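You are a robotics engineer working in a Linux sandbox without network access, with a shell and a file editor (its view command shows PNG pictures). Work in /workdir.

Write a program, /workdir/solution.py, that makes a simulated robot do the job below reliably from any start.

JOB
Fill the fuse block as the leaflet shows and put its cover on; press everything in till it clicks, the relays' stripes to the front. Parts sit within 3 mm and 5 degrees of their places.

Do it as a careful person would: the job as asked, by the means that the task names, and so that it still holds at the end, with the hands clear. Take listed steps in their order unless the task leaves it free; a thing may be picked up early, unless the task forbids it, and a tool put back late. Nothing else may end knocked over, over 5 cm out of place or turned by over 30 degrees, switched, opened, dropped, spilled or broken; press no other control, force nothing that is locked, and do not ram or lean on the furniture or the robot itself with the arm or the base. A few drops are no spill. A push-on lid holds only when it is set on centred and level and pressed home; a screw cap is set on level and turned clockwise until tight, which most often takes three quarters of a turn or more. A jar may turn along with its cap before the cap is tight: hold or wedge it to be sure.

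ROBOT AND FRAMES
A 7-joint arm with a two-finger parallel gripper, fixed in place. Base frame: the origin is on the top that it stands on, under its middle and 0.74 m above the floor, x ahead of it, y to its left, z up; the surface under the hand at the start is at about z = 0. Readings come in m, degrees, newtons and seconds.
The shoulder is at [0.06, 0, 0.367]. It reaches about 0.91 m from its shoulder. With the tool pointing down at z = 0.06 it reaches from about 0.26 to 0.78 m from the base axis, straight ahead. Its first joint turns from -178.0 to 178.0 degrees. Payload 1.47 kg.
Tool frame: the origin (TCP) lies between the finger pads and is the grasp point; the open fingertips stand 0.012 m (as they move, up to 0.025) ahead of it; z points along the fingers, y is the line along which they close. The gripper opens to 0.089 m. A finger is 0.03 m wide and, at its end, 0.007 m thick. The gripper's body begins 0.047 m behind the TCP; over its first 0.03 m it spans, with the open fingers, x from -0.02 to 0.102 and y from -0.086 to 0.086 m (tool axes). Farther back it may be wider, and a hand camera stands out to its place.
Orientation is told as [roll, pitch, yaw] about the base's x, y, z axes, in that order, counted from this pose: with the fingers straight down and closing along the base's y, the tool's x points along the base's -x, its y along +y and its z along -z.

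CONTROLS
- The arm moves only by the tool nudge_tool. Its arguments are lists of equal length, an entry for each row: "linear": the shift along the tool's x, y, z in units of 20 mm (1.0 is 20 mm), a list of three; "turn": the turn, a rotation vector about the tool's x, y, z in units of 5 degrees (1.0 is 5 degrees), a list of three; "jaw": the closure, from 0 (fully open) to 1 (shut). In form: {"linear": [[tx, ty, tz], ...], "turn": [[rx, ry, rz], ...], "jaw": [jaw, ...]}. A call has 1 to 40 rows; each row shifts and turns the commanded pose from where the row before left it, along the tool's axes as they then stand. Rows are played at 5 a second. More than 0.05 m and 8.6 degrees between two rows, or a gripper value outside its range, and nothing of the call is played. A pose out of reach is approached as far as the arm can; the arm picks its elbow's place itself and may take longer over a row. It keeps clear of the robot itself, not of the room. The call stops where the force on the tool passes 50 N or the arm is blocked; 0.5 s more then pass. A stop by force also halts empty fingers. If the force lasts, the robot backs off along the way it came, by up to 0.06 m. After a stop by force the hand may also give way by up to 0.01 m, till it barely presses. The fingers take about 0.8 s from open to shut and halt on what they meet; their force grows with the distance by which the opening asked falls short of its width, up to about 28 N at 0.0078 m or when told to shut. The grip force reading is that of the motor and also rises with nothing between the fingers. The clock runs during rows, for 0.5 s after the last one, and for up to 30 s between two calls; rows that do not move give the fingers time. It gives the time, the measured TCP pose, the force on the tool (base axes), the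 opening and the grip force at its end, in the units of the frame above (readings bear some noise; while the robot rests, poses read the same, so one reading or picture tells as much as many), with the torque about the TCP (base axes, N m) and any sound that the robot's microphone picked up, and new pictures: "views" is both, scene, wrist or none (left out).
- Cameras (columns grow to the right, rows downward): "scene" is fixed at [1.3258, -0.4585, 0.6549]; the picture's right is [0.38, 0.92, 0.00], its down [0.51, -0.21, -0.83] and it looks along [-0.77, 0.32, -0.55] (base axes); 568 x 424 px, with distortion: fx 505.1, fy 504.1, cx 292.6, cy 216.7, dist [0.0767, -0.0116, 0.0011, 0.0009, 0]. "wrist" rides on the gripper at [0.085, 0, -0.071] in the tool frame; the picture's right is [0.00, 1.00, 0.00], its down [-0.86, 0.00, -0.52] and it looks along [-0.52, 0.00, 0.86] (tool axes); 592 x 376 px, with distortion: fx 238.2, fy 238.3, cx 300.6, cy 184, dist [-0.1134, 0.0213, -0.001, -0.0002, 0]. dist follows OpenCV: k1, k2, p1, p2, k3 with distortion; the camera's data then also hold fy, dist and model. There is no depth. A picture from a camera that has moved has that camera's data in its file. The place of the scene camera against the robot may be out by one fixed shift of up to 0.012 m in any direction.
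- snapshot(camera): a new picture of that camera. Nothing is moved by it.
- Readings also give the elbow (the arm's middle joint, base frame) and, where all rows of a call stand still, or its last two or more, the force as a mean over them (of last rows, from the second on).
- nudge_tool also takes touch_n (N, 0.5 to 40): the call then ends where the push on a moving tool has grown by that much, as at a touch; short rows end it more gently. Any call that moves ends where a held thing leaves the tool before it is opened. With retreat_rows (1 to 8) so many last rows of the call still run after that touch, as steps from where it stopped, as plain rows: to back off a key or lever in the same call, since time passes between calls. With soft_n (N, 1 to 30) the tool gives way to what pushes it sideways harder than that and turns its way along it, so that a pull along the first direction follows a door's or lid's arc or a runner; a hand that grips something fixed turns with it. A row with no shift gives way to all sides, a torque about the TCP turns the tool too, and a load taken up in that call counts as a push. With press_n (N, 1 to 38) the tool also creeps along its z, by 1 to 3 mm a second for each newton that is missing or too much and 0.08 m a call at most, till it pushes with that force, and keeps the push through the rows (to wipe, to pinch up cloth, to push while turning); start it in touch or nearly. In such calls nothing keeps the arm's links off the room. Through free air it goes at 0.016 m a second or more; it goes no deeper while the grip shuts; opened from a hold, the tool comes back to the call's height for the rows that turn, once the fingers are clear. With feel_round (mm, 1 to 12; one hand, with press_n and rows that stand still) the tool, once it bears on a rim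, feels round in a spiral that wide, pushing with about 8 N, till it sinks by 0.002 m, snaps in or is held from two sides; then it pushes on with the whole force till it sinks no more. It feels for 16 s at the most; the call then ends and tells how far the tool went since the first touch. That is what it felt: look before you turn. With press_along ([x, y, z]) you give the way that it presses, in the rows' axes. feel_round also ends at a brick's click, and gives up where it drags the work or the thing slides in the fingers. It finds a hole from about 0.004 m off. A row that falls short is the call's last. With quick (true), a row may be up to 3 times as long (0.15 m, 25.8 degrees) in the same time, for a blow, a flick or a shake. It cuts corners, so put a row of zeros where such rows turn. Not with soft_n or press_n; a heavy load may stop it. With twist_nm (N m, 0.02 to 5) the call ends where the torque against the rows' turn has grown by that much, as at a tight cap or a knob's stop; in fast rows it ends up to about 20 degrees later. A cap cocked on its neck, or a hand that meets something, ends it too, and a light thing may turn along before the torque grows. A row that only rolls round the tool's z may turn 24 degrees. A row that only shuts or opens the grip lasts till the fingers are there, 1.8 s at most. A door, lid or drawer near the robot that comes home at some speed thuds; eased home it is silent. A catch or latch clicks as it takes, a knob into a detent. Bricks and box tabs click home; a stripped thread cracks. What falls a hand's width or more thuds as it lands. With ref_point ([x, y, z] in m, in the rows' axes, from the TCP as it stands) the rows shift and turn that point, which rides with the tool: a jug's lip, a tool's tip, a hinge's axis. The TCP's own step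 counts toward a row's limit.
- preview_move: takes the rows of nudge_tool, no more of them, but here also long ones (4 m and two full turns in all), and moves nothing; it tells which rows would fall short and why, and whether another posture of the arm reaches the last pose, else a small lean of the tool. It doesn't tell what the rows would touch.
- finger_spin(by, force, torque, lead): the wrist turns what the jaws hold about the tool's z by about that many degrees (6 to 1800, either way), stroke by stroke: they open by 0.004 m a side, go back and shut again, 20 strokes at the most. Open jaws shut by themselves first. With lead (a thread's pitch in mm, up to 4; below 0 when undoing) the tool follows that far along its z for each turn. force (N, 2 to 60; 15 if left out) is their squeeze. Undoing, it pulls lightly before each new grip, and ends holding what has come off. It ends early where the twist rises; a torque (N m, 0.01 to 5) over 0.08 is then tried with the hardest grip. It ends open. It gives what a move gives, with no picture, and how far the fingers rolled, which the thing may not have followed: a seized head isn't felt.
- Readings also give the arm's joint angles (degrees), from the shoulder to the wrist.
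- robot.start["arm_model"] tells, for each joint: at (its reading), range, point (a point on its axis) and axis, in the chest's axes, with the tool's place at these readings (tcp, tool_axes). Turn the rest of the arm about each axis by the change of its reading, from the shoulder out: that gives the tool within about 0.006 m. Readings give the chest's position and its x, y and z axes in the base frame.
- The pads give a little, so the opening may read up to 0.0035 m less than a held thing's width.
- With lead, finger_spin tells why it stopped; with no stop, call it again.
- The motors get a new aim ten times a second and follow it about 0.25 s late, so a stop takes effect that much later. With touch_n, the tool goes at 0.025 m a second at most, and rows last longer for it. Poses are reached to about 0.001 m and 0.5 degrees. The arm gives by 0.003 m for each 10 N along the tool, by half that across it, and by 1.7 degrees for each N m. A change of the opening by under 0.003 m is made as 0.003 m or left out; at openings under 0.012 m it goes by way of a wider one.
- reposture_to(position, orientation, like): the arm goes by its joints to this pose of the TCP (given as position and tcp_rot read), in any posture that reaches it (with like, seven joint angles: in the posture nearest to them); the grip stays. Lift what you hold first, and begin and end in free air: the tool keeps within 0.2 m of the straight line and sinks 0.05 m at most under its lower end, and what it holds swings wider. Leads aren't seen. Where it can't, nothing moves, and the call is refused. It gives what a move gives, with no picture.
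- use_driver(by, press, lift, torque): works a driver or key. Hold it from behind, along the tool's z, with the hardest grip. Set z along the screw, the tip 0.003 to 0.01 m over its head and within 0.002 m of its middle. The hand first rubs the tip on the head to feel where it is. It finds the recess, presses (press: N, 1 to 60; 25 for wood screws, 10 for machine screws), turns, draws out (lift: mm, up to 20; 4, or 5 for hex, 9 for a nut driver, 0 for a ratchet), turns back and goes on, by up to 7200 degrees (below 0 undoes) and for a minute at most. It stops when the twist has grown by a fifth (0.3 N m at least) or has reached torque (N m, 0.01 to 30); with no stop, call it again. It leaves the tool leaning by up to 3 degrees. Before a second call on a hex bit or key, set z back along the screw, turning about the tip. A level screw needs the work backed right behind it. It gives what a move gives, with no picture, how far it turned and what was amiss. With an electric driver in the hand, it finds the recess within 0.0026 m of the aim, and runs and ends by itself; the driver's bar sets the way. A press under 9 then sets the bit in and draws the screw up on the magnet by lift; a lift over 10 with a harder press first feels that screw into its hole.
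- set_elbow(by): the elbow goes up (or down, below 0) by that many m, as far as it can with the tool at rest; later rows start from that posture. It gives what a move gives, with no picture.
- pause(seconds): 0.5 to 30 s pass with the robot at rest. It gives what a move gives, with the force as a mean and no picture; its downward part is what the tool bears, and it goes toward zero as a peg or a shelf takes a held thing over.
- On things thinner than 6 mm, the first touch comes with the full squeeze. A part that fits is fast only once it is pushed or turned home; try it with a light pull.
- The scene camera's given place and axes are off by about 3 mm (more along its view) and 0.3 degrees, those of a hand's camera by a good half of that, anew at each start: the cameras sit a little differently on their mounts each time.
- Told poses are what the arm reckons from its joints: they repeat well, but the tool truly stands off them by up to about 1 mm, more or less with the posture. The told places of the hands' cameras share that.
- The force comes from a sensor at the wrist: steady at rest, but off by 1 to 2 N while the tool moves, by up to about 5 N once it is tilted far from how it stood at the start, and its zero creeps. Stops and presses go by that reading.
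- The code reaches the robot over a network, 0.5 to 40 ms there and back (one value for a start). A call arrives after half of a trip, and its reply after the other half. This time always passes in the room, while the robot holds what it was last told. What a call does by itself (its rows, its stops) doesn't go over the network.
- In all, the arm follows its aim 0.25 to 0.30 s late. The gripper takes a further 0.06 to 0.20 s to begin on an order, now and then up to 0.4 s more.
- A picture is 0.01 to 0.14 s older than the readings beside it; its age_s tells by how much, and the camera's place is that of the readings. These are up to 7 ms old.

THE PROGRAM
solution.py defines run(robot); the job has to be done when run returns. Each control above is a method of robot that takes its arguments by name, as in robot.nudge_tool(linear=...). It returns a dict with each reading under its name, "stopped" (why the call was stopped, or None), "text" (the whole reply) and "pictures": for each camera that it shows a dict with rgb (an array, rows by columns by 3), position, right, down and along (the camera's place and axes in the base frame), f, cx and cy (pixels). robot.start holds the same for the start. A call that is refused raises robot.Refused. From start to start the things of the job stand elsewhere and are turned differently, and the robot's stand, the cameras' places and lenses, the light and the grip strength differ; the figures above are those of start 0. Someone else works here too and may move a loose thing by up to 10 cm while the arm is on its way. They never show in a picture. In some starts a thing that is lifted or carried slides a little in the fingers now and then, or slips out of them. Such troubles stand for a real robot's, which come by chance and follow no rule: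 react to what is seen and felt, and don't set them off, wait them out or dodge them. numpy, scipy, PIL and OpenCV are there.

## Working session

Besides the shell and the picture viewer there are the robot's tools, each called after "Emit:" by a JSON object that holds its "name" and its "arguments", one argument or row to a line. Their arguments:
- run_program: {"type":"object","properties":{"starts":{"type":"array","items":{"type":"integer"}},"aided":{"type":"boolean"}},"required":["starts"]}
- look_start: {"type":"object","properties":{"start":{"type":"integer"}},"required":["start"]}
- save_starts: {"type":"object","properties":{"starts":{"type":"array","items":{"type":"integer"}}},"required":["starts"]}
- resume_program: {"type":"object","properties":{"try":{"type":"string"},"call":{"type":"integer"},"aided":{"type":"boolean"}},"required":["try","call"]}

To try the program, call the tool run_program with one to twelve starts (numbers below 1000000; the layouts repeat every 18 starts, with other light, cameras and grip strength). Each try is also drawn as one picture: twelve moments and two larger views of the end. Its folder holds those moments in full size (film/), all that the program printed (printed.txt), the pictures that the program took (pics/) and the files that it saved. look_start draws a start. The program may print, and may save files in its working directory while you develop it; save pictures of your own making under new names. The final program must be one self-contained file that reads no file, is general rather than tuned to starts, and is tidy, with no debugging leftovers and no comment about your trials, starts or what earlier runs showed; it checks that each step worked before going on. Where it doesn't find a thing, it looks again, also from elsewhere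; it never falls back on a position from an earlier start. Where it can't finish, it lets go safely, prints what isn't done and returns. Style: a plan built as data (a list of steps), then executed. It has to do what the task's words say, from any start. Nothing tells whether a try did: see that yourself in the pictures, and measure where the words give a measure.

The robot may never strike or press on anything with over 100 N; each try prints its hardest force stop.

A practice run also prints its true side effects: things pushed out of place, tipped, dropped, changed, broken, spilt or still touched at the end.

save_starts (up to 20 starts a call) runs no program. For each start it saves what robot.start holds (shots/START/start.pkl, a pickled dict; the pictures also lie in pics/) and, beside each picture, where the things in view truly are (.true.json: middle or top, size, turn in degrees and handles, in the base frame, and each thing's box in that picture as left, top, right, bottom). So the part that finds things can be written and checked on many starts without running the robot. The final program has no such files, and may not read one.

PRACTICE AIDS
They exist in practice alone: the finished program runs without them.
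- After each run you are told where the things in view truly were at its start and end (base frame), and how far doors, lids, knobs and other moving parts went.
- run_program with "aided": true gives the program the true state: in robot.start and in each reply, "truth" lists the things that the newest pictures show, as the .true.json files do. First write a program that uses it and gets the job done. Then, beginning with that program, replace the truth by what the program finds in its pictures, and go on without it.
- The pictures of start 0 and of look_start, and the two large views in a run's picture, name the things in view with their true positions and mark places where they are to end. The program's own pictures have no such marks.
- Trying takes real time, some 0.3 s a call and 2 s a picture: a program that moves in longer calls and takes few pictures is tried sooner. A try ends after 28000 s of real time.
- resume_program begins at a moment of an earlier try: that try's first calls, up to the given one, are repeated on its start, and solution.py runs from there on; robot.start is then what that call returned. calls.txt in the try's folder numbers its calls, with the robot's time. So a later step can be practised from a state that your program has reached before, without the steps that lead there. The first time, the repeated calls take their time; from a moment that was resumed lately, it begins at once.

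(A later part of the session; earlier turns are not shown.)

```bash
cd /workdir && ls -la . dev src && wc -l src/*.py && cat dev/build.sh && cat src/1_geometry.py src/2_models.py
```

```text
.:
total 148
drwxr-xr-x  9 agent agent  4096 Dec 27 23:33 .
drwxr-xr-x 22 root  root   4096 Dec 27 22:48 ..
-rw-r--r--  1 agent agent 59146 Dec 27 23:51 core.py
drwxr-xr-x  2 agent agent  4096 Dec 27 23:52 dev
drwxr-xr-x  2 agent agent  4096 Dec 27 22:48 pics
drwxr-xr-x 26 agent agent  4096 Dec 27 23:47 runs
drwxr-xr-x 20 agent agent  4096 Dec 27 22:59 shots
-rw-r--r--  1 agent agent 48141 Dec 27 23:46 solution.py
drwxr-xr-x  2 agent agent  4096 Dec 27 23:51 src
drwxr-xr-x  3 agent agent  4096 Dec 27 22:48 start0
drwxr-xr-x  2 agent agent  4096 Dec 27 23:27 v

dev:
total 144
drwxr-xr-x 2 agent agent 4096 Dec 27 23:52 .
drwxr-xr-x 9 agent agent 4096 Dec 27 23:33 ..
-rw-r--r-- 1 agent agent 1026 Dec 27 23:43 b1.py
-rwxr-xr-x 1 agent agent  108 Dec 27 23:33 build.sh
-rw-r--r-- 1 agent agent 1045 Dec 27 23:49 c1.py
-rw-r--r-- 1 agent agent 1108 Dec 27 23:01 e1.py
-rw-r--r-- 1 agent agent 1461 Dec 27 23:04 e2.py
-rw-r--r-- 1 agent agent 1166 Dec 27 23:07 e3.py
-rw-r--r-- 1 agent agent 1144 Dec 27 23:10 e4.py
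-rw-r--r-- 1 agent agent  922 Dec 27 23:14 e5.py
-rw-r--r-- 1 agent agent  927 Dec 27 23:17 e6.py
-rw-r--r-- 1 agent agent  196 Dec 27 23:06 e7.pkl
-rw-r--r-- 1 agent agent  622 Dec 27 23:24 e7.py
-rw-r--r-- 1 agent agent 2124 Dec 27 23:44 hook.py
-rw-r--r-- 1 agent agent 1328 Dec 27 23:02 k1.py
-rw-r--r-- 1 agent agent  677 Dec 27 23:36 l1.py
-rw-r--r-- 1 agent agent  645 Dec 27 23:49 l2.py
-rw-r--r-- 1 agent agent  921 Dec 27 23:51 l3.py
-rw-r--r-- 1 agent agent 4076 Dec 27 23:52 leaf.pkl
-rw-r--r-- 1 agent agent  891 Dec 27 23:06 m1.py
-rw-r--r-- 1 agent agent 2550 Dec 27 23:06 m2.py
-rw-r--r-- 1 agent agent  902 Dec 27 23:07 m3.py
-rw-r--r-- 1 agent agent  348 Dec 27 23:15 m4.py
-rw-r--r-- 1 agent agent  733 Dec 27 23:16 m5.py
-rw-r--r-- 1 agent agent  652 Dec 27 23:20 m6.py
-rw-r--r-- 1 agent agent  580 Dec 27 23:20 m7.py
-rw-r--r-- 1 agent agent  767 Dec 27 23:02 mont.py
-rw-r--r-- 1 agent agent 1935 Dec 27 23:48 off.py
-rw-r--r-- 1 agent agent  722 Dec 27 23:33 p1.py
-rw-r--r-- 1 agent agent 1087 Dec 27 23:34 p2.py
-rw-r--r-- 1 agent agent  712 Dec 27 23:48 r1.py
-rw-r--r-- 1 agent agent 2100 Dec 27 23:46 t1.py
-rw-r--r-- 1 agent agent 4326 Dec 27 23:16 vis.py
-rw-r--r-- 1 agent agent 6820 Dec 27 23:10 xlib.py

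src:
total 80
drwxr-xr-x 2 agent agent  4096 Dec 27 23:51 .
drwxr-xr-x 9 agent agent  4096 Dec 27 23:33 ..
-rw-r--r-- 1 agent agent  4598 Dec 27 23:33 1_geometry.py
-rw-r--r-- 1 agent agent  8294 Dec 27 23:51 2_models.py
-rw-r--r-- 1 agent agent 14127 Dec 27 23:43 3_planner.py
-rw-r--r-- 1 agent agent  3781 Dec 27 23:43 4_arm.py
-rw-r--r-- 1 agent agent 13854 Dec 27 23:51 5_picture.py
-rw-r--r-- 1 agent agent 11345 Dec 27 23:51 6_parts.py
-rw-r--r-- 1 agent agent  3147 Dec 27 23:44 7_worker.py
  146 src/1_geometry.py
  200 src/2_models.py
  302 src/3_planner.py
   77 src/4_arm.py
  268 src/5_picture.py
  193 src/6_parts.py
   67 src/7_worker.py
 1253 total
#!/bin/sh
cd /workdir; cat src/[0-9]_*.py > core.py
if [ -n "$1" ]; then cat core.py "$@" > solution.py; fi
"""Fills a fuse block as its leaflet shows and puts the cover on.

Lengths are in millimetres and angles in degrees. A pose is a 4 x 4 matrix in the base frame.
The bench frame has its origin under the block's middle, x to the right and y to the back.
"""
import itertools
from dataclasses import dataclass, field

import cv2
import numpy as np
from scipy.optimize import least_squares, linear_sum_assignment, minimize
from scipy.spatial.transform import Rotation


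class Trouble(Exception):
    """A step did not work out."""


# ---------------------------------------------------------------- geometry

X, Y, Z = np.eye(3)
CORNERS = np.array(list(itertools.product((-1, 1), repeat=3)), float)
FINGERS_DOWN = np.diag([-1.0, 1.0, -1.0])


def rot(axis, angle):
    """Rotation matrices about axis 0, 1 or 2, for one angle or an array of them."""
    angle = np.radians(angle)
    i, j = (axis + 1) % 3, (axis + 2) % 3
    matrix = np.zeros(np.shape(angle) + (3, 3))
    matrix[..., axis, axis] = 1
    matrix[..., i, i] = matrix[..., j, j] = np.cos(angle)
    matrix[..., j, i] = np.sin(angle)
    matrix[..., i, j] = -np.sin(angle)
    return matrix


def frame(place=(0, 0, 0), axes=np.eye(3)):
    pose = np.eye(4)
    pose[:3, :3], pose[:3, 3] = axes, place
    return pose


def level(x, y, z=0.0, yaw=0.0):
    return frame((x, y, z), rot(2, yaw))


def nudged(pose, change):
    """The pose shifted and turned along its own axes by six numbers."""
    return pose @ frame(change[:3], Rotation.from_rotvec(np.radians(change[3:])).as_matrix())


def moved(pose, shift):
    return frame(pose[:3, 3] + shift, pose[:3, :3])


def inverse(pose):
    return frame(-pose[:3, 3] @ pose[:3, :3], pose[:3, :3].T)


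def apply(pose, points):
    return np.asarray(points, float) @ pose[:3, :3].T + pose[:3, 3]


def apart(a, b):
    return float(np.linalg.norm(a[:3, 3] - b[:3, 3]))


def turn_between(a, b):
    return np.degrees(Rotation.from_matrix(a[:3, :3].T @ b[:3, :3]).as_rotvec())


def heading_of(vector):
    return float(np.degrees(np.arctan2(vector[1], vector[0])))


def tool_axes(heading, lean=0.0):
    """Fingers down with the camera looking along the heading; lean tips the fingers that way."""
    return rot(2, heading) @ rot(1, -lean) @ FINGERS_DOWN


def grid(*values):
    return np.array(list(itertools.product(*values)), float)


@dataclass(eq=False)
class Box:
    pose: np.ndarray
    half: tuple
    rounding: float = 0.0

    def at(self, pose):
        return Box(pose @ self.pose, self.half, self.rounding)

    def corners(self, extra=0.0):
        return apply(self.pose, CORNERS * (np.array(self.half) + self.rounding + extra))

    def shell(self, spacing):
        """Points spread over the box's faces."""
        points = grid(*(np.linspace(-1, 1, 2 + int(2 * h / spacing)) for h in self.half))
        return apply(self.pose, points[np.abs(points).max(1) > 0.999] * self.half)


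def slab(x, y, z):
    """A box from its ranges along the three axes."""
    ranges = np.array([x, y, z], float)
    return Box(frame(ranges.mean(1)), tuple(np.ptp(ranges, axis=1) / 2))


def post(x, y, top, radius):
    return Box(frame((x, y, 0)), (0, 0, top), radius)


def balls_of(points, radius=0.0):
    return np.column_stack([points, np.full(len(points), radius)])


def carry(pose, balls):
    return np.column_stack([apply(pose, balls[:, :3]), balls[:, 3]])


class Obstacles:
    """Boxes that tell how far a set of balls (x, y, z, radius) stays clear of them."""

    def __init__(self, boxes):
        self.axes = np.array([box.pose[:3, :3] for box in boxes])
        self.middles = np.array([box.pose[:3, 3] for box in boxes])
        self.halves = np.array([box.half for box in boxes])
        self.roundings = np.array([box.rounding for box in boxes])
        corners = np.array([box.corners() for box in boxes])
        self.low, self.high = corners.min(1), corners.max(1)

    def gaps(self, balls, horizon=30.0):
        points, radii = balls[:, :3], balls[:, 3:]
        near = ((self.high > (points - radii).min(0) - horizon)
                & (self.low < (points + radii).max(0) + horizon)).all(1)
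        if not near.any():
            return np.full(len(balls), horizon)
        beyond = np.abs((points - self.middles[near, None]) @ self.axes[near]) - self.halves[near, None]
        distance = np.linalg.norm(np.maximum(beyond, 0), axis=2) + np.minimum(beyond.max(2), 0)
        return np.minimum((distance - self.roundings[near, None]).min(0) - radii[:, 0], horizon)

    def gap(self, balls, horizon=30.0):
        return self.gaps(balls, horizon).min()


# ---------------------------------------------------------------- the things of the job

@dataclass(eq=False)
class Kind:
    """A part in its own frame: the origin is in the piece that is gripped, and z points up when it is seated."""
    name: str
    body: Box
    below: Box
    seat_z: float
    turns: tuple

    @property
    def half(self):
        return np.array(self.body.half)

    def boxes(self, pose):
        return [self.body.at(pose), self.below.at(pose)]

    def resting_z(self, axes):
        return -min(box.corners()[:, 2].min() for box in self.boxes(frame(axes=axes)))


FUSE = Kind('fuse', slab((-14.6, 14.6), (-4.45, 4.45), (-10.8, 10.8)),
            slab((-12.3, 12.3), (-0.5, 0.5), (-23.5, -10.8)), 38.8, (0, 180))
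RELAY = Kind('relay', slab((-14, 14), (-14, 14), (-12.5, 12.5)),
             slab((-9, 9), (-11, 9), (-23.5, -12.5)), 40.5, (0,))
COVER = Kind('cover', slab((-6, 6), (-20, 20), (-9.5, 9.5)),
             slab((-88, 88), (-62, 62), (-50.5, -9.5)), 68.5, (0, 180))
KIND_OF = {'red': FUSE, 'orange': FUSE, 'yellow': FUSE, 'green': FUSE, 'blue': FUSE,
           'purple': RELAY, 'grey': RELAY, 'black': RELAY, 'clear': COVER}
LYING, INVERTED = rot(0, 90), rot(0, 180)


@dataclass(frozen=True)
class Socket:
    name: str
    kind: Kind
    x: float
    y: float


RELAY_SOCKETS = [Socket(f'R{i + 1}', RELAY, 54 * (i - 1), 36) for i in range(3)]
FUSE_SOCKETS = [Socket(f'F{i + 1}', FUSE, 40 * (i % 4 - 1.5), -6 - 36 * (i // 4)) for i in range(8)]
SOCKETS = RELAY_SOCKETS + FUSE_SOCKETS
COVER_SEAT = Socket('block', COVER, 0, 0)

DECK_Z, HOLDER_Z = 28.0, 18.0
BLOCK = [slab((-91, 91), (-65.5, 65.5), (0, 18)), slab((-84, 84), (-58, 58), (0, DECK_Z))]
TABS = slab((-110, 110), (-10, 10), (0, 7))
COLLARS = ([slab((-78, 78), (y - 7.6, y + 7.6), (0, 32)) for y in (-6, -42)]
           + [slab((-71.5, 71.5), (18.7, 53.3), (0, 32))])
FUSE_HOLDER = slab((-262, -158), (-58, 118), (0, HOLDER_Z))
RELAY_HOLDER = slab((151, 199), (-65, 125), (0, HOLDER_Z))
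HOLDER_SLOTS = [(x, y) for y in (-66, -22, 22, 66) for x in (26, -26)]
RELAY_RACK = [(175, -32), (175, 30), (175, 92)]
FIXTURES = BLOCK + COLLARS + [TABS, FUSE_HOLDER, RELAY_HOLDER]
WALL = slab((-1500, 1500), (415, 600), (0, 1500))
WORK_AREA = slab((-520, 600), (-390, 330), (-50, 300))

SHEET_PLANE = frame(axes=rot(0, 60))
SHEET = slab((-210, 210), (6, 306), (-2, 0))
SHEET_PROP = slab((-210, 210), (45, 197), (0, 70))
LEAFLET_ROOM = slab((-260, 360), (140, 420), (0, 270))

TABLE = slab((-2000, 2000), (-2000, 2000), (-200, 0))
STAND = [slab((-135, 137), (-128, 215), (70, 100)), post(0, 0, 10, 90),
         post(60, 0, 300, 66), post(-105, 175, 1200, 28)]


@dataclass(eq=False)
class Part:
    colour: str
    pose: np.ndarray
    pictures: list = field(default_factory=list)
    certainty: float = 0.0
    seated: bool = False

    @property
    def kind(self):
        return KIND_OF[self.colour]

    @property
    def place(self):
        return self.pose[:3, 3]

    def boxes(self):
        return self.kind.boxes(self.pose)


def rest_of(pose):
    """How a part rests. The frame of a lying part is always chosen with y up."""
    return 'standing' if pose[2, 2] > 0.7 else 'inverted' if pose[2, 2] < -0.7 else 'lying'


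@dataclass
class World:
    """What is known about the table."""
    bench: np.ndarray = None
    holder: np.ndarray = None
    leaflet: np.ndarray = None
    white: np.ndarray = None
    parts: list = field(default_factory=list)
    barred: list = field(default_factory=list)

    def fixtures(self):
        return [] if self.bench is None else [box.at(self.bench) for box in FIXTURES]

    def furniture(self):
        if self.bench is None:
            return STAND + [slab((-2000, 2000), (-2000, 2000), (0, 270))]
        if self.leaflet is None:
            return STAND + [WALL.at(self.bench), LEAFLET_ROOM.at(self.bench)]
        sheet = Box(self.leaflet @ SHEET_PLANE @ SHEET.pose, SHEET.half, 4.0)
        return STAND + [WALL.at(self.bench), sheet, SHEET_PROP.at(self.leaflet)]

    def boxes(self, without=None):
        loose = [box for part in self.parts if part is not without for box in part.boxes()]
        return self.furniture() + self.fixtures() + loose

    def seats(self, socket):
        return [self.bench @ level(socket.x, socket.y, socket.kind.seat_z, turn) for turn in socket.kind.turns]


# ---------------------------------------------------------------- the robot's shape and joints

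FULL_OPENING = 89.0
SHOULDER = np.array([60.0, 0.0, 367.0])
LINKS = np.array([[0, 0, 0], [0, 0, 0], [52.5, 0, 293], [-77.5, 0, 342.5], [0, 0, 0], [-76, 0, 97], [0, 0, 150]])
JOINT_LOW = np.array([-172, -112, -170, 33, -168, -88, -163.0])
JOINT_HIGH = np.array([172, 114, 170, 174, 168, 168, 163.0])
FLIP = np.array([-1.0, -1.0, 1.0])
PALM = np.array([[0, 22, -95, 42], [0, -22, -95, 42], [0, 0, -135, 48], [0, 24, -68, 26], [0, -24, -68, 26],
                 [-35, 15, -107, 30], [-35, -15, -107, 30], [90.7, 0, -80, 23], [62, 0, -105, 20]], float)


def tip_z(opening):
    """How far the fingertips stand ahead of the TCP."""
    return np.sqrt(55.0 ** 2 - (opening / 2 - 9) ** 2) - 29.5


def hand_balls(opening):
    finger = np.vstack([balls_of(grid(np.linspace(-15, 15, 7), (0, 7), (0, -5, -10))),
                        balls_of(grid(np.linspace(-15, 15, 5), (0, 13), (-15, -24, -33))),
                        balls_of(grid((-8, 8), (11,), (-46,)), 14), balls_of(grid((-8, 8), (25,), (-61,)), 17)])
    finger += (0, opening / 2, tip_z(opening), 0)
    return np.vstack([finger, finger * (1, -1, 1, 1), PALM])


def forward(joints):
    """Axes and origins of the seven links, and the tool's pose."""
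    axes, place, links = np.eye(3), SHOULDER, []
    for i, angle in enumerate(joints):
        axes = axes @ rot(2 - i % 2, angle)
        links.append((axes, place))
        place = place + axes @ LINKS[i]
    return links, frame(place, axes * FLIP)


def arm_balls(links):
    """Balls round the upper arm and forearm, and balls round the wrist."""
    (upper, shoulder), (fore, elbow), (wrist_axes, wrist) = links[2], links[3], links[5]
    limb = [shoulder + upper @ p for p in ((0, 0, 150), (0, 0, 220), LINKS[2])]
    limb += [elbow + fore @ p for p in ((-60, 0, 70), (-77.5, 0, 150), (-77.5, 0, 230))]
    joint = [wrist, wrist + wrist_axes @ (-76, 0, 10), wrist + wrist_axes @ (-76, 0, 60)]
    return balls_of(limb, 72), np.column_stack([joint, (76, 56, 48)])


def postures(pose):
    """All sets of joint angles that reach a pose, sampled along the last joint."""
    a, b = LINKS[2], LINKS[3]
    q7 = np.arange(JOINT_LOW[6], JOINT_HIGH[6], 2.0)
    axes6 = (pose[:3, :3] * FLIP) @ rot(2, -q7)
    back = SHOULDER - (pose[:3, 3] - LINKS[6, 2] * pose[:3, 2] - axes6 @ LINKS[5])
    bend = ((back ** 2).sum(1) - a @ a - b @ b) / (2 * np.linalg.norm(a) * np.linalg.norm(b))
    found = []
    with np.errstate(invalid='ignore'):
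        q4 = np.degrees(np.arctan2(a[0], a[2]) - np.arctan2(b[0], b[2]) + np.arccos(bend))
        in4, in6 = -(rot(1, -q4) @ a + b), np.einsum('nji,nj->ni', axes6, back)
        spread = np.arccos(in4[:, 2] / np.hypot(in6[:, 0], in6[:, 2]))
        for wrist_side in (1, -1):
            q6 = np.degrees(wrist_side * spread - np.arctan2(in6[:, 0], in6[:, 2]))
            in5 = np.einsum('nij,nj->ni', rot(1, q6), in6)
            q5 = np.degrees(np.arctan2(0, in4[:, 0]) - np.arctan2(in5[:, 1], in5[:, 0]))
            axes3 = axes6 @ rot(1, -q6) @ rot(2, -q5) @ rot(1, -q4)
            for side in (1, -1):
                q1 = np.degrees(np.arctan2(side * axes3[:, 1, 2], side * axes3[:, 0, 2]))
                q2 = np.degrees(side * np.arccos(axes3[:, 2, 2]))
                q3 = np.degrees(np.arctan2(side * axes3[:, 2, 1], -side * axes3[:, 2, 0]))
                found.append(np.column_stack([q1, q2, q3, q4, q5, q6, q7]))
        joints = (np.vstack(found) + 180) % 360 - 180
        return joints[((joints >= JOINT_LOW) & (joints <= JOINT_HIGH)).all(1)]


def awkwardness(joints):
    """Low for an elbow that is up and joints that are far from their limits."""
    room = np.minimum(joints - JOINT_LOW, JOINT_HIGH - joints)
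    return ((joints[..., 2] / 45) ** 2 + 0.25 * (joints[..., 4] / 60) ** 2 + 0.4 * (joints[..., 5] < 0)
            + (np.maximum(0, 1 - room / 12) ** 2).sum(-1))
```

```bash
cd /workdir && cat src/3_planner.py src/4_arm.py
```

```text
# ---------------------------------------------------------------- planning

CARRY_Z = 78.0


@dataclass(eq=False)
class Grasp:
    tool: np.ndarray
    width: float
    cost: float


@dataclass(eq=False)
class Reach:
    """A tool pose, and the pose in free air from which it is approached in a straight line."""
    pose: np.ndarray
    hover: np.ndarray
    joints: np.ndarray
    opening: float
    cost: float


@dataclass(eq=False)
class Transfer:
    grasp: Grasp
    pick: Reach
    put: Reach
    goal: np.ndarray
    final: bool = False


def grasps(kind, up, widths, leans, offsets, heights):
    """Grasps of a resting part, as tool poses in its frame, with the best first.

    widths maps each closing axis to a cost. A positive lean puts the camera low. The fingertips' leading corner
    stands by the offset ahead of the part's middle, and by the height over the underside of its body.
    """
    found = []
    for (axis, axis_cost), sign, (lean, lean_cost), offset, height in itertools.product(
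            widths.items(), (1, -1), leans.items(), offsets, heights):
        across = sign * np.eye(3)[axis]
        ahead = np.cross(across, up)
        axes = np.column_stack([ahead, across, up]) @ tool_axes(0, lean)
        span = np.ptp(np.vstack([box.corners() for box in kind.boxes(np.eye(4))[:2 if axis == 2 else 1]])[:, axis])
        middle = (kind.half[axis] - span / 2) * np.eye(3)[axis]
        tip = tip_z(span)
        lead, low = (axes @ (15 * share, 0, tip) for share in (np.clip(lean / 30, -1, 1), np.sign(lean)))
        place = (middle + ahead * (offset * (np.sign(lean) or 1) - lead @ ahead)
                 + up * (height - kind.half @ np.abs(up) - low @ up))
        cost = axis_cost + lean_cost + 0.1 * (offsets.index(offset) + heights.index(height))
        found.append(Grasp(frame(place, axes), span, cost))
    return sorted(found, key=lambda grasp: grasp.cost)


def either_way(costs):
    return {sign * lean: cost for lean, cost in costs.items() for sign in (1, -1)}


def toward_pins(found):
    return [grasp for grasp in found if grasp.tool[2, 2] < 0]


UPRIGHT_LEANS = either_way({0: 0, 15: 0.6, 30: 1.5})
LIFTING_LEANS = either_way({0: 0, 20: 0.2, 35: 0.4, 50: 0.6})
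# Grasps with which a part may be stood up or plugged in, and grasps that only serve to move it.
FIRM_GRASPS = {
    (FUSE, 'lying'): toward_pins(grasps(FUSE, Y, {0: 0}, {-55: 0, -48: 0.5, -62: 0.5}, (-4, -7), (1.2,))),
    (FUSE, 'standing'): grasps(FUSE, Z, {1: 0, 0: 0.5}, UPRIGHT_LEANS, (0,), (10,)),
    (RELAY, 'lying'): toward_pins(grasps(RELAY, Y, {0: 0}, {-50: 0, -58: 0.3, -42: 0.5, 40: 1}, (-3, -7), (4, 9))),
    (RELAY, 'standing'): grasps(RELAY, Z, {0: 0, 1: 0.1}, UPRIGHT_LEANS, (0,), (8,)),
    (RELAY, 'inverted'): grasps(RELAY, -Z, {0: 0, 1: 0}, {-50: 0}, (-3,), (4,)),
    (COVER, 'standing'): grasps(COVER, Z, {0: 0, 1: 0.5}, UPRIGHT_LEANS, (0,), (2.5,)),
}
LOOSE_GRASPS = {
    (FUSE, 'lying'): grasps(FUSE, Y, {0: 0, 2: 0.8}, LIFTING_LEANS, (0, 6, -6, 13, -13), (1.2, 3)),
    (RELAY, 'lying'): grasps(RELAY, Y, {0: 0, 2: 1.5}, LIFTING_LEANS, (0, 7, -7, 14, -14), (6, 14)),
}


class Planner:
    """Finds postures, grasps and paths that keep clear of everything that is known."""

    def __init__(self, world, part=None):
        self.world, self.part = world, part
        self.things = Obstacles(world.boxes(without=part))
        self.everything = Obstacles(world.boxes(without=part) + [TABLE])
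        self.room = Obstacles([box for box in world.boxes() if box is not STAND[2]] + [TABLE])
        self.column = Obstacles(STAND[2:3])
        self.known = {}

    def arm_gap(self, joints):
        links, pose = forward(joints)
        limb, wrist = arm_balls(links)
        palm = carry(pose, PALM)
        own = np.linalg.norm(palm[:, None, :3] - limb[:, :3], axis=2) - palm[:, 3:] - 45
        return min(self.room.gap(np.vstack([limb, wrist])), self.column.gap(np.vstack([limb[2:], wrist])) + 15, own.min())

    def posture(self, pose, near=None):
        """The best collision-free joints for a pose; with near, only those close to these joints."""
        joints = postures(pose)
        if near is None:
            costs = awkwardness(joints)
        else:
            joints = joints[np.abs(joints - near).max(1) < 32]
            costs = ((joints - near) ** 2).sum(1)
        for i in np.argsort(costs)[:60:4]:
            if self.arm_gap(joints[i]) > 4:
                return joints[i]
        return None

    def reach(self, pose, opening, held=None, margin=1.5):
        """How to bring the hand to a pose, or None. held: balls of what it carries, in the tool frame."""
        hand = hand_balls(opening)
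        placed = carry(pose, hand)
        if (placed[:, 2] - placed[:, 3]).min() < -0.5 or self.things.gap(placed) < margin:
            return None
        load = hand if held is None else np.vstack([hand, held])
        rise = max(40.0, CARRY_Z - apply(pose, load[:, :3])[:, 2].min())
        backward = -pose[:3, 2] if held is None and -pose[2, 2] > 0.5 else None
        for way in (Z * rise, Z * rise / 2, None if backward is None else backward * 70):
            if way is None:
                continue
            hover = moved(pose, way)
            swept = np.vstack([carry(moved(pose, way * share), hand) for share in np.linspace(0.1, 1, 7)])
            if self.things.gap(swept) < margin or self.things.gap(carry(hover, load)) < 4:
                continue
            joints = self.posture(pose)
            if joints is None:
                return None
            above = self.posture(hover, near=joints)
            if above is not None:
                return Reach(pose, hover, above, opening, float(awkwardness(joints)))
        return None

    def pick(self, pose, grasp):
        for spare, cost in ((13, 0), (7, 0.7)):
            found = self.reach(pose @ grasp.tool, grasp.width + spare, margin=2.0)
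            if found:
                found.cost += cost
                return found
        return None

    def load(self, grasp):
        boxes = self.part.kind.boxes(inverse(grasp.tool))
        return balls_of(np.vstack([box.shell(max(box.half) * 0.7) for box in boxes]))

    def put(self, goal, grasp, spare):
        key = goal.tobytes(), grasp
            self.known[key] = self.reach(goal @ grasp.tool, grasp.width + spare, self.load(grasp), margin=1.0)

    def best_transfer(self, pose, choices, goals, spare):
        """The cheapest way to bring the part from a pose to one of the goals in one grasp."""
        best, least = None, np.inf
        for grasp in choices:
            if grasp.cost >= least - 0.8:
                break
            key = pose.tobytes(), grasp, 'pick'
                self.known[key] = self.pick(pose, grasp)
            pick = self.known[key]
            for goal in goals if pick else ():
                put = self.put(goal, grasp, spare)
                if put and grasp.cost + pick.cost + put.cost < least:
                    best, least = Transfer(grasp, pick, put, goal), grasp.cost + pick.cost + put.cost
        return best

    def open_spots(self):
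        """A few free places on the table that the arm reaches with ease."""
        spots = apply(self.world.bench, grid(range(-400, 401, 20), range(-300, 121, 20), (12,)))
        needed = 125 if self.part.kind is COVER else 45
        room = self.things.gaps(balls_of(spots), needed + 60)
        distance = np.linalg.norm(spots[:, :2] - SHOULDER[:2], axis=1)
        merit = (room - 0.6 * np.maximum(np.abs(distance - 430) - 50, 0)
                 - 0.08 * np.linalg.norm(spots - self.world.bench[:3, 3], axis=1))
        chosen = []
        for i in np.argsort(-merit):
            if room[i] > needed and all(np.linalg.norm(spots[i] - other) > 90 for other in chosen):
                chosen.append(spots[i])
                if len(chosen) == 3:
                    break
        return chosen

    def stops(self):
        """Groups of poses in which the part can be set down to be gripped anew."""
        kind, spots = self.part.kind, self.open_spots()
        rests = {FUSE: [LYING], RELAY: [np.eye(3), LYING], COVER: [np.eye(3)]}[kind]
        groups = [[frame((*spot[:2], kind.resting_z(rest)), rot(2, yaw) @ rest) for yaw in range(0, 360, 30)]
                  for rest in rests for spot in spots]
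        if kind is FUSE:
            groups += [[self.world.holder @ level(x, y, HOLDER_Z + FUSE.half[2], turn) for turn in FUSE.turns]
                       for x, y in HOLDER_SLOTS]
        return groups

    def route(self, socket):
        """The first transfer of the shortest chain of transfers that ends in the socket, or None."""
        kind, stops, results = self.part.kind, self.stops(), {}
        seats = [moved(seat, Z * 5) for seat in self.world.seats(socket)]

        def search(pose, depth):
            key = pose.tobytes(), depth
            if key not in results:
                results[key] = via_stop(pose, depth) if depth else direct(pose)
            return results[key]

        def direct(pose):
            if kind is RELAY and rest_of(pose) != 'standing':
                return None
            found = self.best_transfer(pose, FIRM_GRASPS.get((kind, rest_of(pose)), []), seats, 4)
            if found:
                found.final = True
            return found

        def via_stop(pose, depth):
            rest = rest_of(pose)
            for group in stops:
                same = rest_of(group[0]) == rest
                goals = [goal for goal in group if search(goal, depth - 1)]
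                if rest == 'inverted':
                    goals = [goal @ level(0, 0, 0, roll) for goal in goals for roll in (0, 90, 180, 270)]
                choices = (same and LOOSE_GRASPS.get((kind, rest))) or FIRM_GRASPS.get((kind, rest), [])
                found = goals and self.best_transfer(pose, choices, goals, 10)
                if found:
                    return found
            return None

        if any(self.pick(self.part.pose, grasp) for table in (FIRM_GRASPS, LOOSE_GRASPS)
               for grasp in table.get((kind, rest_of(self.part.pose)), [])):
            for depth in range(4):
                found = search(self.part.pose, depth)
                if found:
                    return found
        return None

    def path(self, start, goal, load):
        """Joint waypoints from start to goal for the hand and what it holds (load: balls in the tool frame)."""
        def state(joints):
            pose = forward(joints)[1]
            balls = carry(pose, load)
            gap = min(self.arm_gap(joints) + 8, self.everything.gap(balls))
            return pose, np.array([gap, (balls[:, 2] - balls[:, 3]).min()])

        ends = [state(start), state(goal)]

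        def free(a, b):
            count = 2 + int(max(np.abs(b - a).max() / 3, apart(forward(a)[1], forward(b)[1]) / 12))
            for joints in np.random.default_rng(0).permutation(np.linspace(a, b, count)):
                pose, have = state(joints)
                need = np.min([(14, CARRY_Z - 10)] + [had - 3 + 0.25 * apart(pose, end) for end, had in ends], axis=0)
                if (have < need).any():
                    return False
            return True

        def raised(joints, pose):
            higher = (self.posture(moved(pose, Z * rise), near=joints) for rise in (130, 60))
            return next((other for other in higher if other is not None and free(joints, other)), joints)

        if free(start, goal):
            return self.short_swings(start, goal)
        a, b = raised(start, ends[0][0]), raised(goal, ends[1][0])
        random = np.random.default_rng(0)
        routes = [[start, a, goal], [start, b, goal], [start, a, b, goal]]
        for spread in np.linspace(0.2, 1.5, 150):
            via = a + (b - a) * random.uniform(0.2, 0.8, 7) + spread * random.normal((0, -15, 0, -10, 0, 0, 0), 20)
            routes.append([start, a, np.clip(via, JOINT_LOW, JOINT_HIGH), b, goal])
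        for route in routes:
            legs = [(p, q) for p, q in zip(route, route[1:]) if p is not q]
            if all(free(*leg) for leg in sorted(legs, key=lambda leg: leg[0] is start or leg[1] is goal)):
                return [joints for leg in legs for joints in self.short_swings(*leg)]
        return None

    def short_swings(self, a, b):
        """Splits a joint move into pieces in which the tool neither sags nor swings out far."""
        places = np.array([forward(joints)[1][:3, 3] for joints in np.linspace(a, b, 9)])
        line = np.linspace(places[0], places[-1], 9)
        if np.linalg.norm(places - line, axis=1).max() < 140 and places[:, 2].min() > line[:, 2].min() - 25:
            return [b]
        return self.short_swings(a, (a + b) / 2) + self.short_swings((a + b) / 2, b)

    def viewpoints(self, target, distance, mount, now, headings=range(0, 360, 30), slants=(0, 15, 30, 45)):
        """Joints from which the hand's camera sees a point, with the best first."""
        found, hand = [], hand_balls(FULL_OPENING)
        for heading, slant in itertools.product(headings, slants):
            axes = tool_axes(heading, slant - 23)
            sight = tool_axes(heading, slant)[:, 2]
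            pose = frame(target - sight * distance - axes @ mount[:3, 3], axes)
            balls = carry(pose, hand)
            pose = moved(pose, sight / sight[2] * max(0, CARRY_Z - (balls[:, 2] - balls[:, 3]).min()))
            line = balls_of(np.linspace(target - 45 * sight, (pose @ mount)[:3, 3], 12))
            if self.everything.gap(carry(pose, hand)) < 16 or self.things.gap(line) < 10:
                continue
            joints = postures(pose)
            if len(joints):
                costs = awkwardness(joints) + np.abs(joints - now).max(1) / 150 + (slant - slants[0]) / 15
                found.append((costs.min(), heading, slant, pose))
        for _, _, _, pose in sorted(found, key=lambda entry: entry[:3]):
            joints = self.posture(pose)
            if joints is not None:
                yield joints


# ---------------------------------------------------------------- the robot's controls

def camera_pose(shot):
    left, _, right = np.linalg.svd(np.column_stack([shot['right'], shot['down'], shot['along']]))
    return frame(np.array(shot['position']) * 1000, left @ right)


class Arm:
    """The robot's calls in millimetres and poses. aim is the commanded pose, pose the measured one."""

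    def __init__(self, robot):
        self.robot, self.opening, self.clicks = robot, FULL_OPENING, 0
        self.read(robot.start)
        self.aim = self.pose
        self.told_mount = inverse(self.pose) @ camera_pose(robot.start['pictures']['wrist'])
        self.mount = self.told_mount

    def read(self, reply):
        axes = Rotation.from_euler('xyz', reply['tcp_rot'], degrees=True).as_matrix() @ FINGERS_DOWN
        self.pose = frame(np.array(reply['position']) * 1000, axes)
        self.joints = np.array(reply['joint angles'])
        self.force = np.array(reply['ft_force'])
        self.width = reply['gripper_width'] * 1000
        self.stopped = reply.get('stopped')
        self.clicks += any(word in str(reply.get('heard')) for word in ('snap', 'click'))

    def rows(self, linear, turn, **options):
        jaw = [float(np.clip(1 - self.opening / FULL_OPENING, 0, 1))] * len(linear)
        try:
            self.read(self.robot.nudge_tool(linear=(np.array(linear) / 20).tolist(), turn=(np.array(turn) / 5).tolist(),
                                            jaw=jaw, **options))
        except self.robot.Refused as refusal:
            raise Trouble(f'a move was refused: {refusal}') from refusal

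    def move(self, target, step=20.0, touch=None):
        """Goes straight to a pose; with touch (N) it stops at a contact, and tells whether it did."""
        shift, turn = target[:3, 3] - self.aim[:3, 3], turn_between(self.aim, target)
        count = int(np.clip(np.ceil(max(np.linalg.norm(shift) / step, np.linalg.norm(turn) / 6)), 1, 39))
        linear = [shift @ nudged(self.aim, np.r_[0, 0, 0, turn * i / count])[:3, :3] / count for i in range(count)]
        self.rows(linear + [np.zeros(3)], [turn / count] * count + [np.zeros(3)], **({'touch_n': touch} if touch else {}))
        self.aim = frame(self.pose[:3, 3], target[:3, :3]) if self.stopped else target
        return bool(self.stopped)

    def shift(self, by, **options):
        return self.move(moved(self.aim, by), **options)

    def settle(self, target):
        """Takes out what the arm falls short of a pose sideways."""
        error = (target[:3, 3] - self.pose[:3, 3]) * (1, 1, 0)
        if 0.45 < np.linalg.norm(error) < 4:
            self.shift(error)

    def swing(self, joints):
        """Goes by the joints to a posture, and tells whether it got there."""
        target = forward(joints)[1]
        angles = Rotation.from_matrix(target[:3, :3] @ FINGERS_DOWN).as_euler('xyz', degrees=True)
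        try:
            self.read(self.robot.reposture_to(position=(target[:3, 3] / 1000).tolist(), orientation=angles.tolist(),
                                              like=joints.tolist()))
        except self.robot.Refused:
            return False
        arrived = not self.stopped and apart(self.pose, target) < 5
        self.aim = target if arrived else self.pose
        return arrived

    def grip(self, opening):
        """Drives the fingers to an opening; 0 squeezes."""
        if opening != self.opening:
            self.opening = opening
            self.rows(np.zeros((2, 3)), np.zeros((2, 3)))

    def picture(self):
        shot = self.robot.snapshot(camera='wrist')['pictures']['wrist']
        tool = frame(self.pose[:3, 3], camera_pose(shot)[:3, :3] @ self.told_mount[:3, :3].T)
        return Picture(shot, tool @ self.mount, tool, self.width)
```

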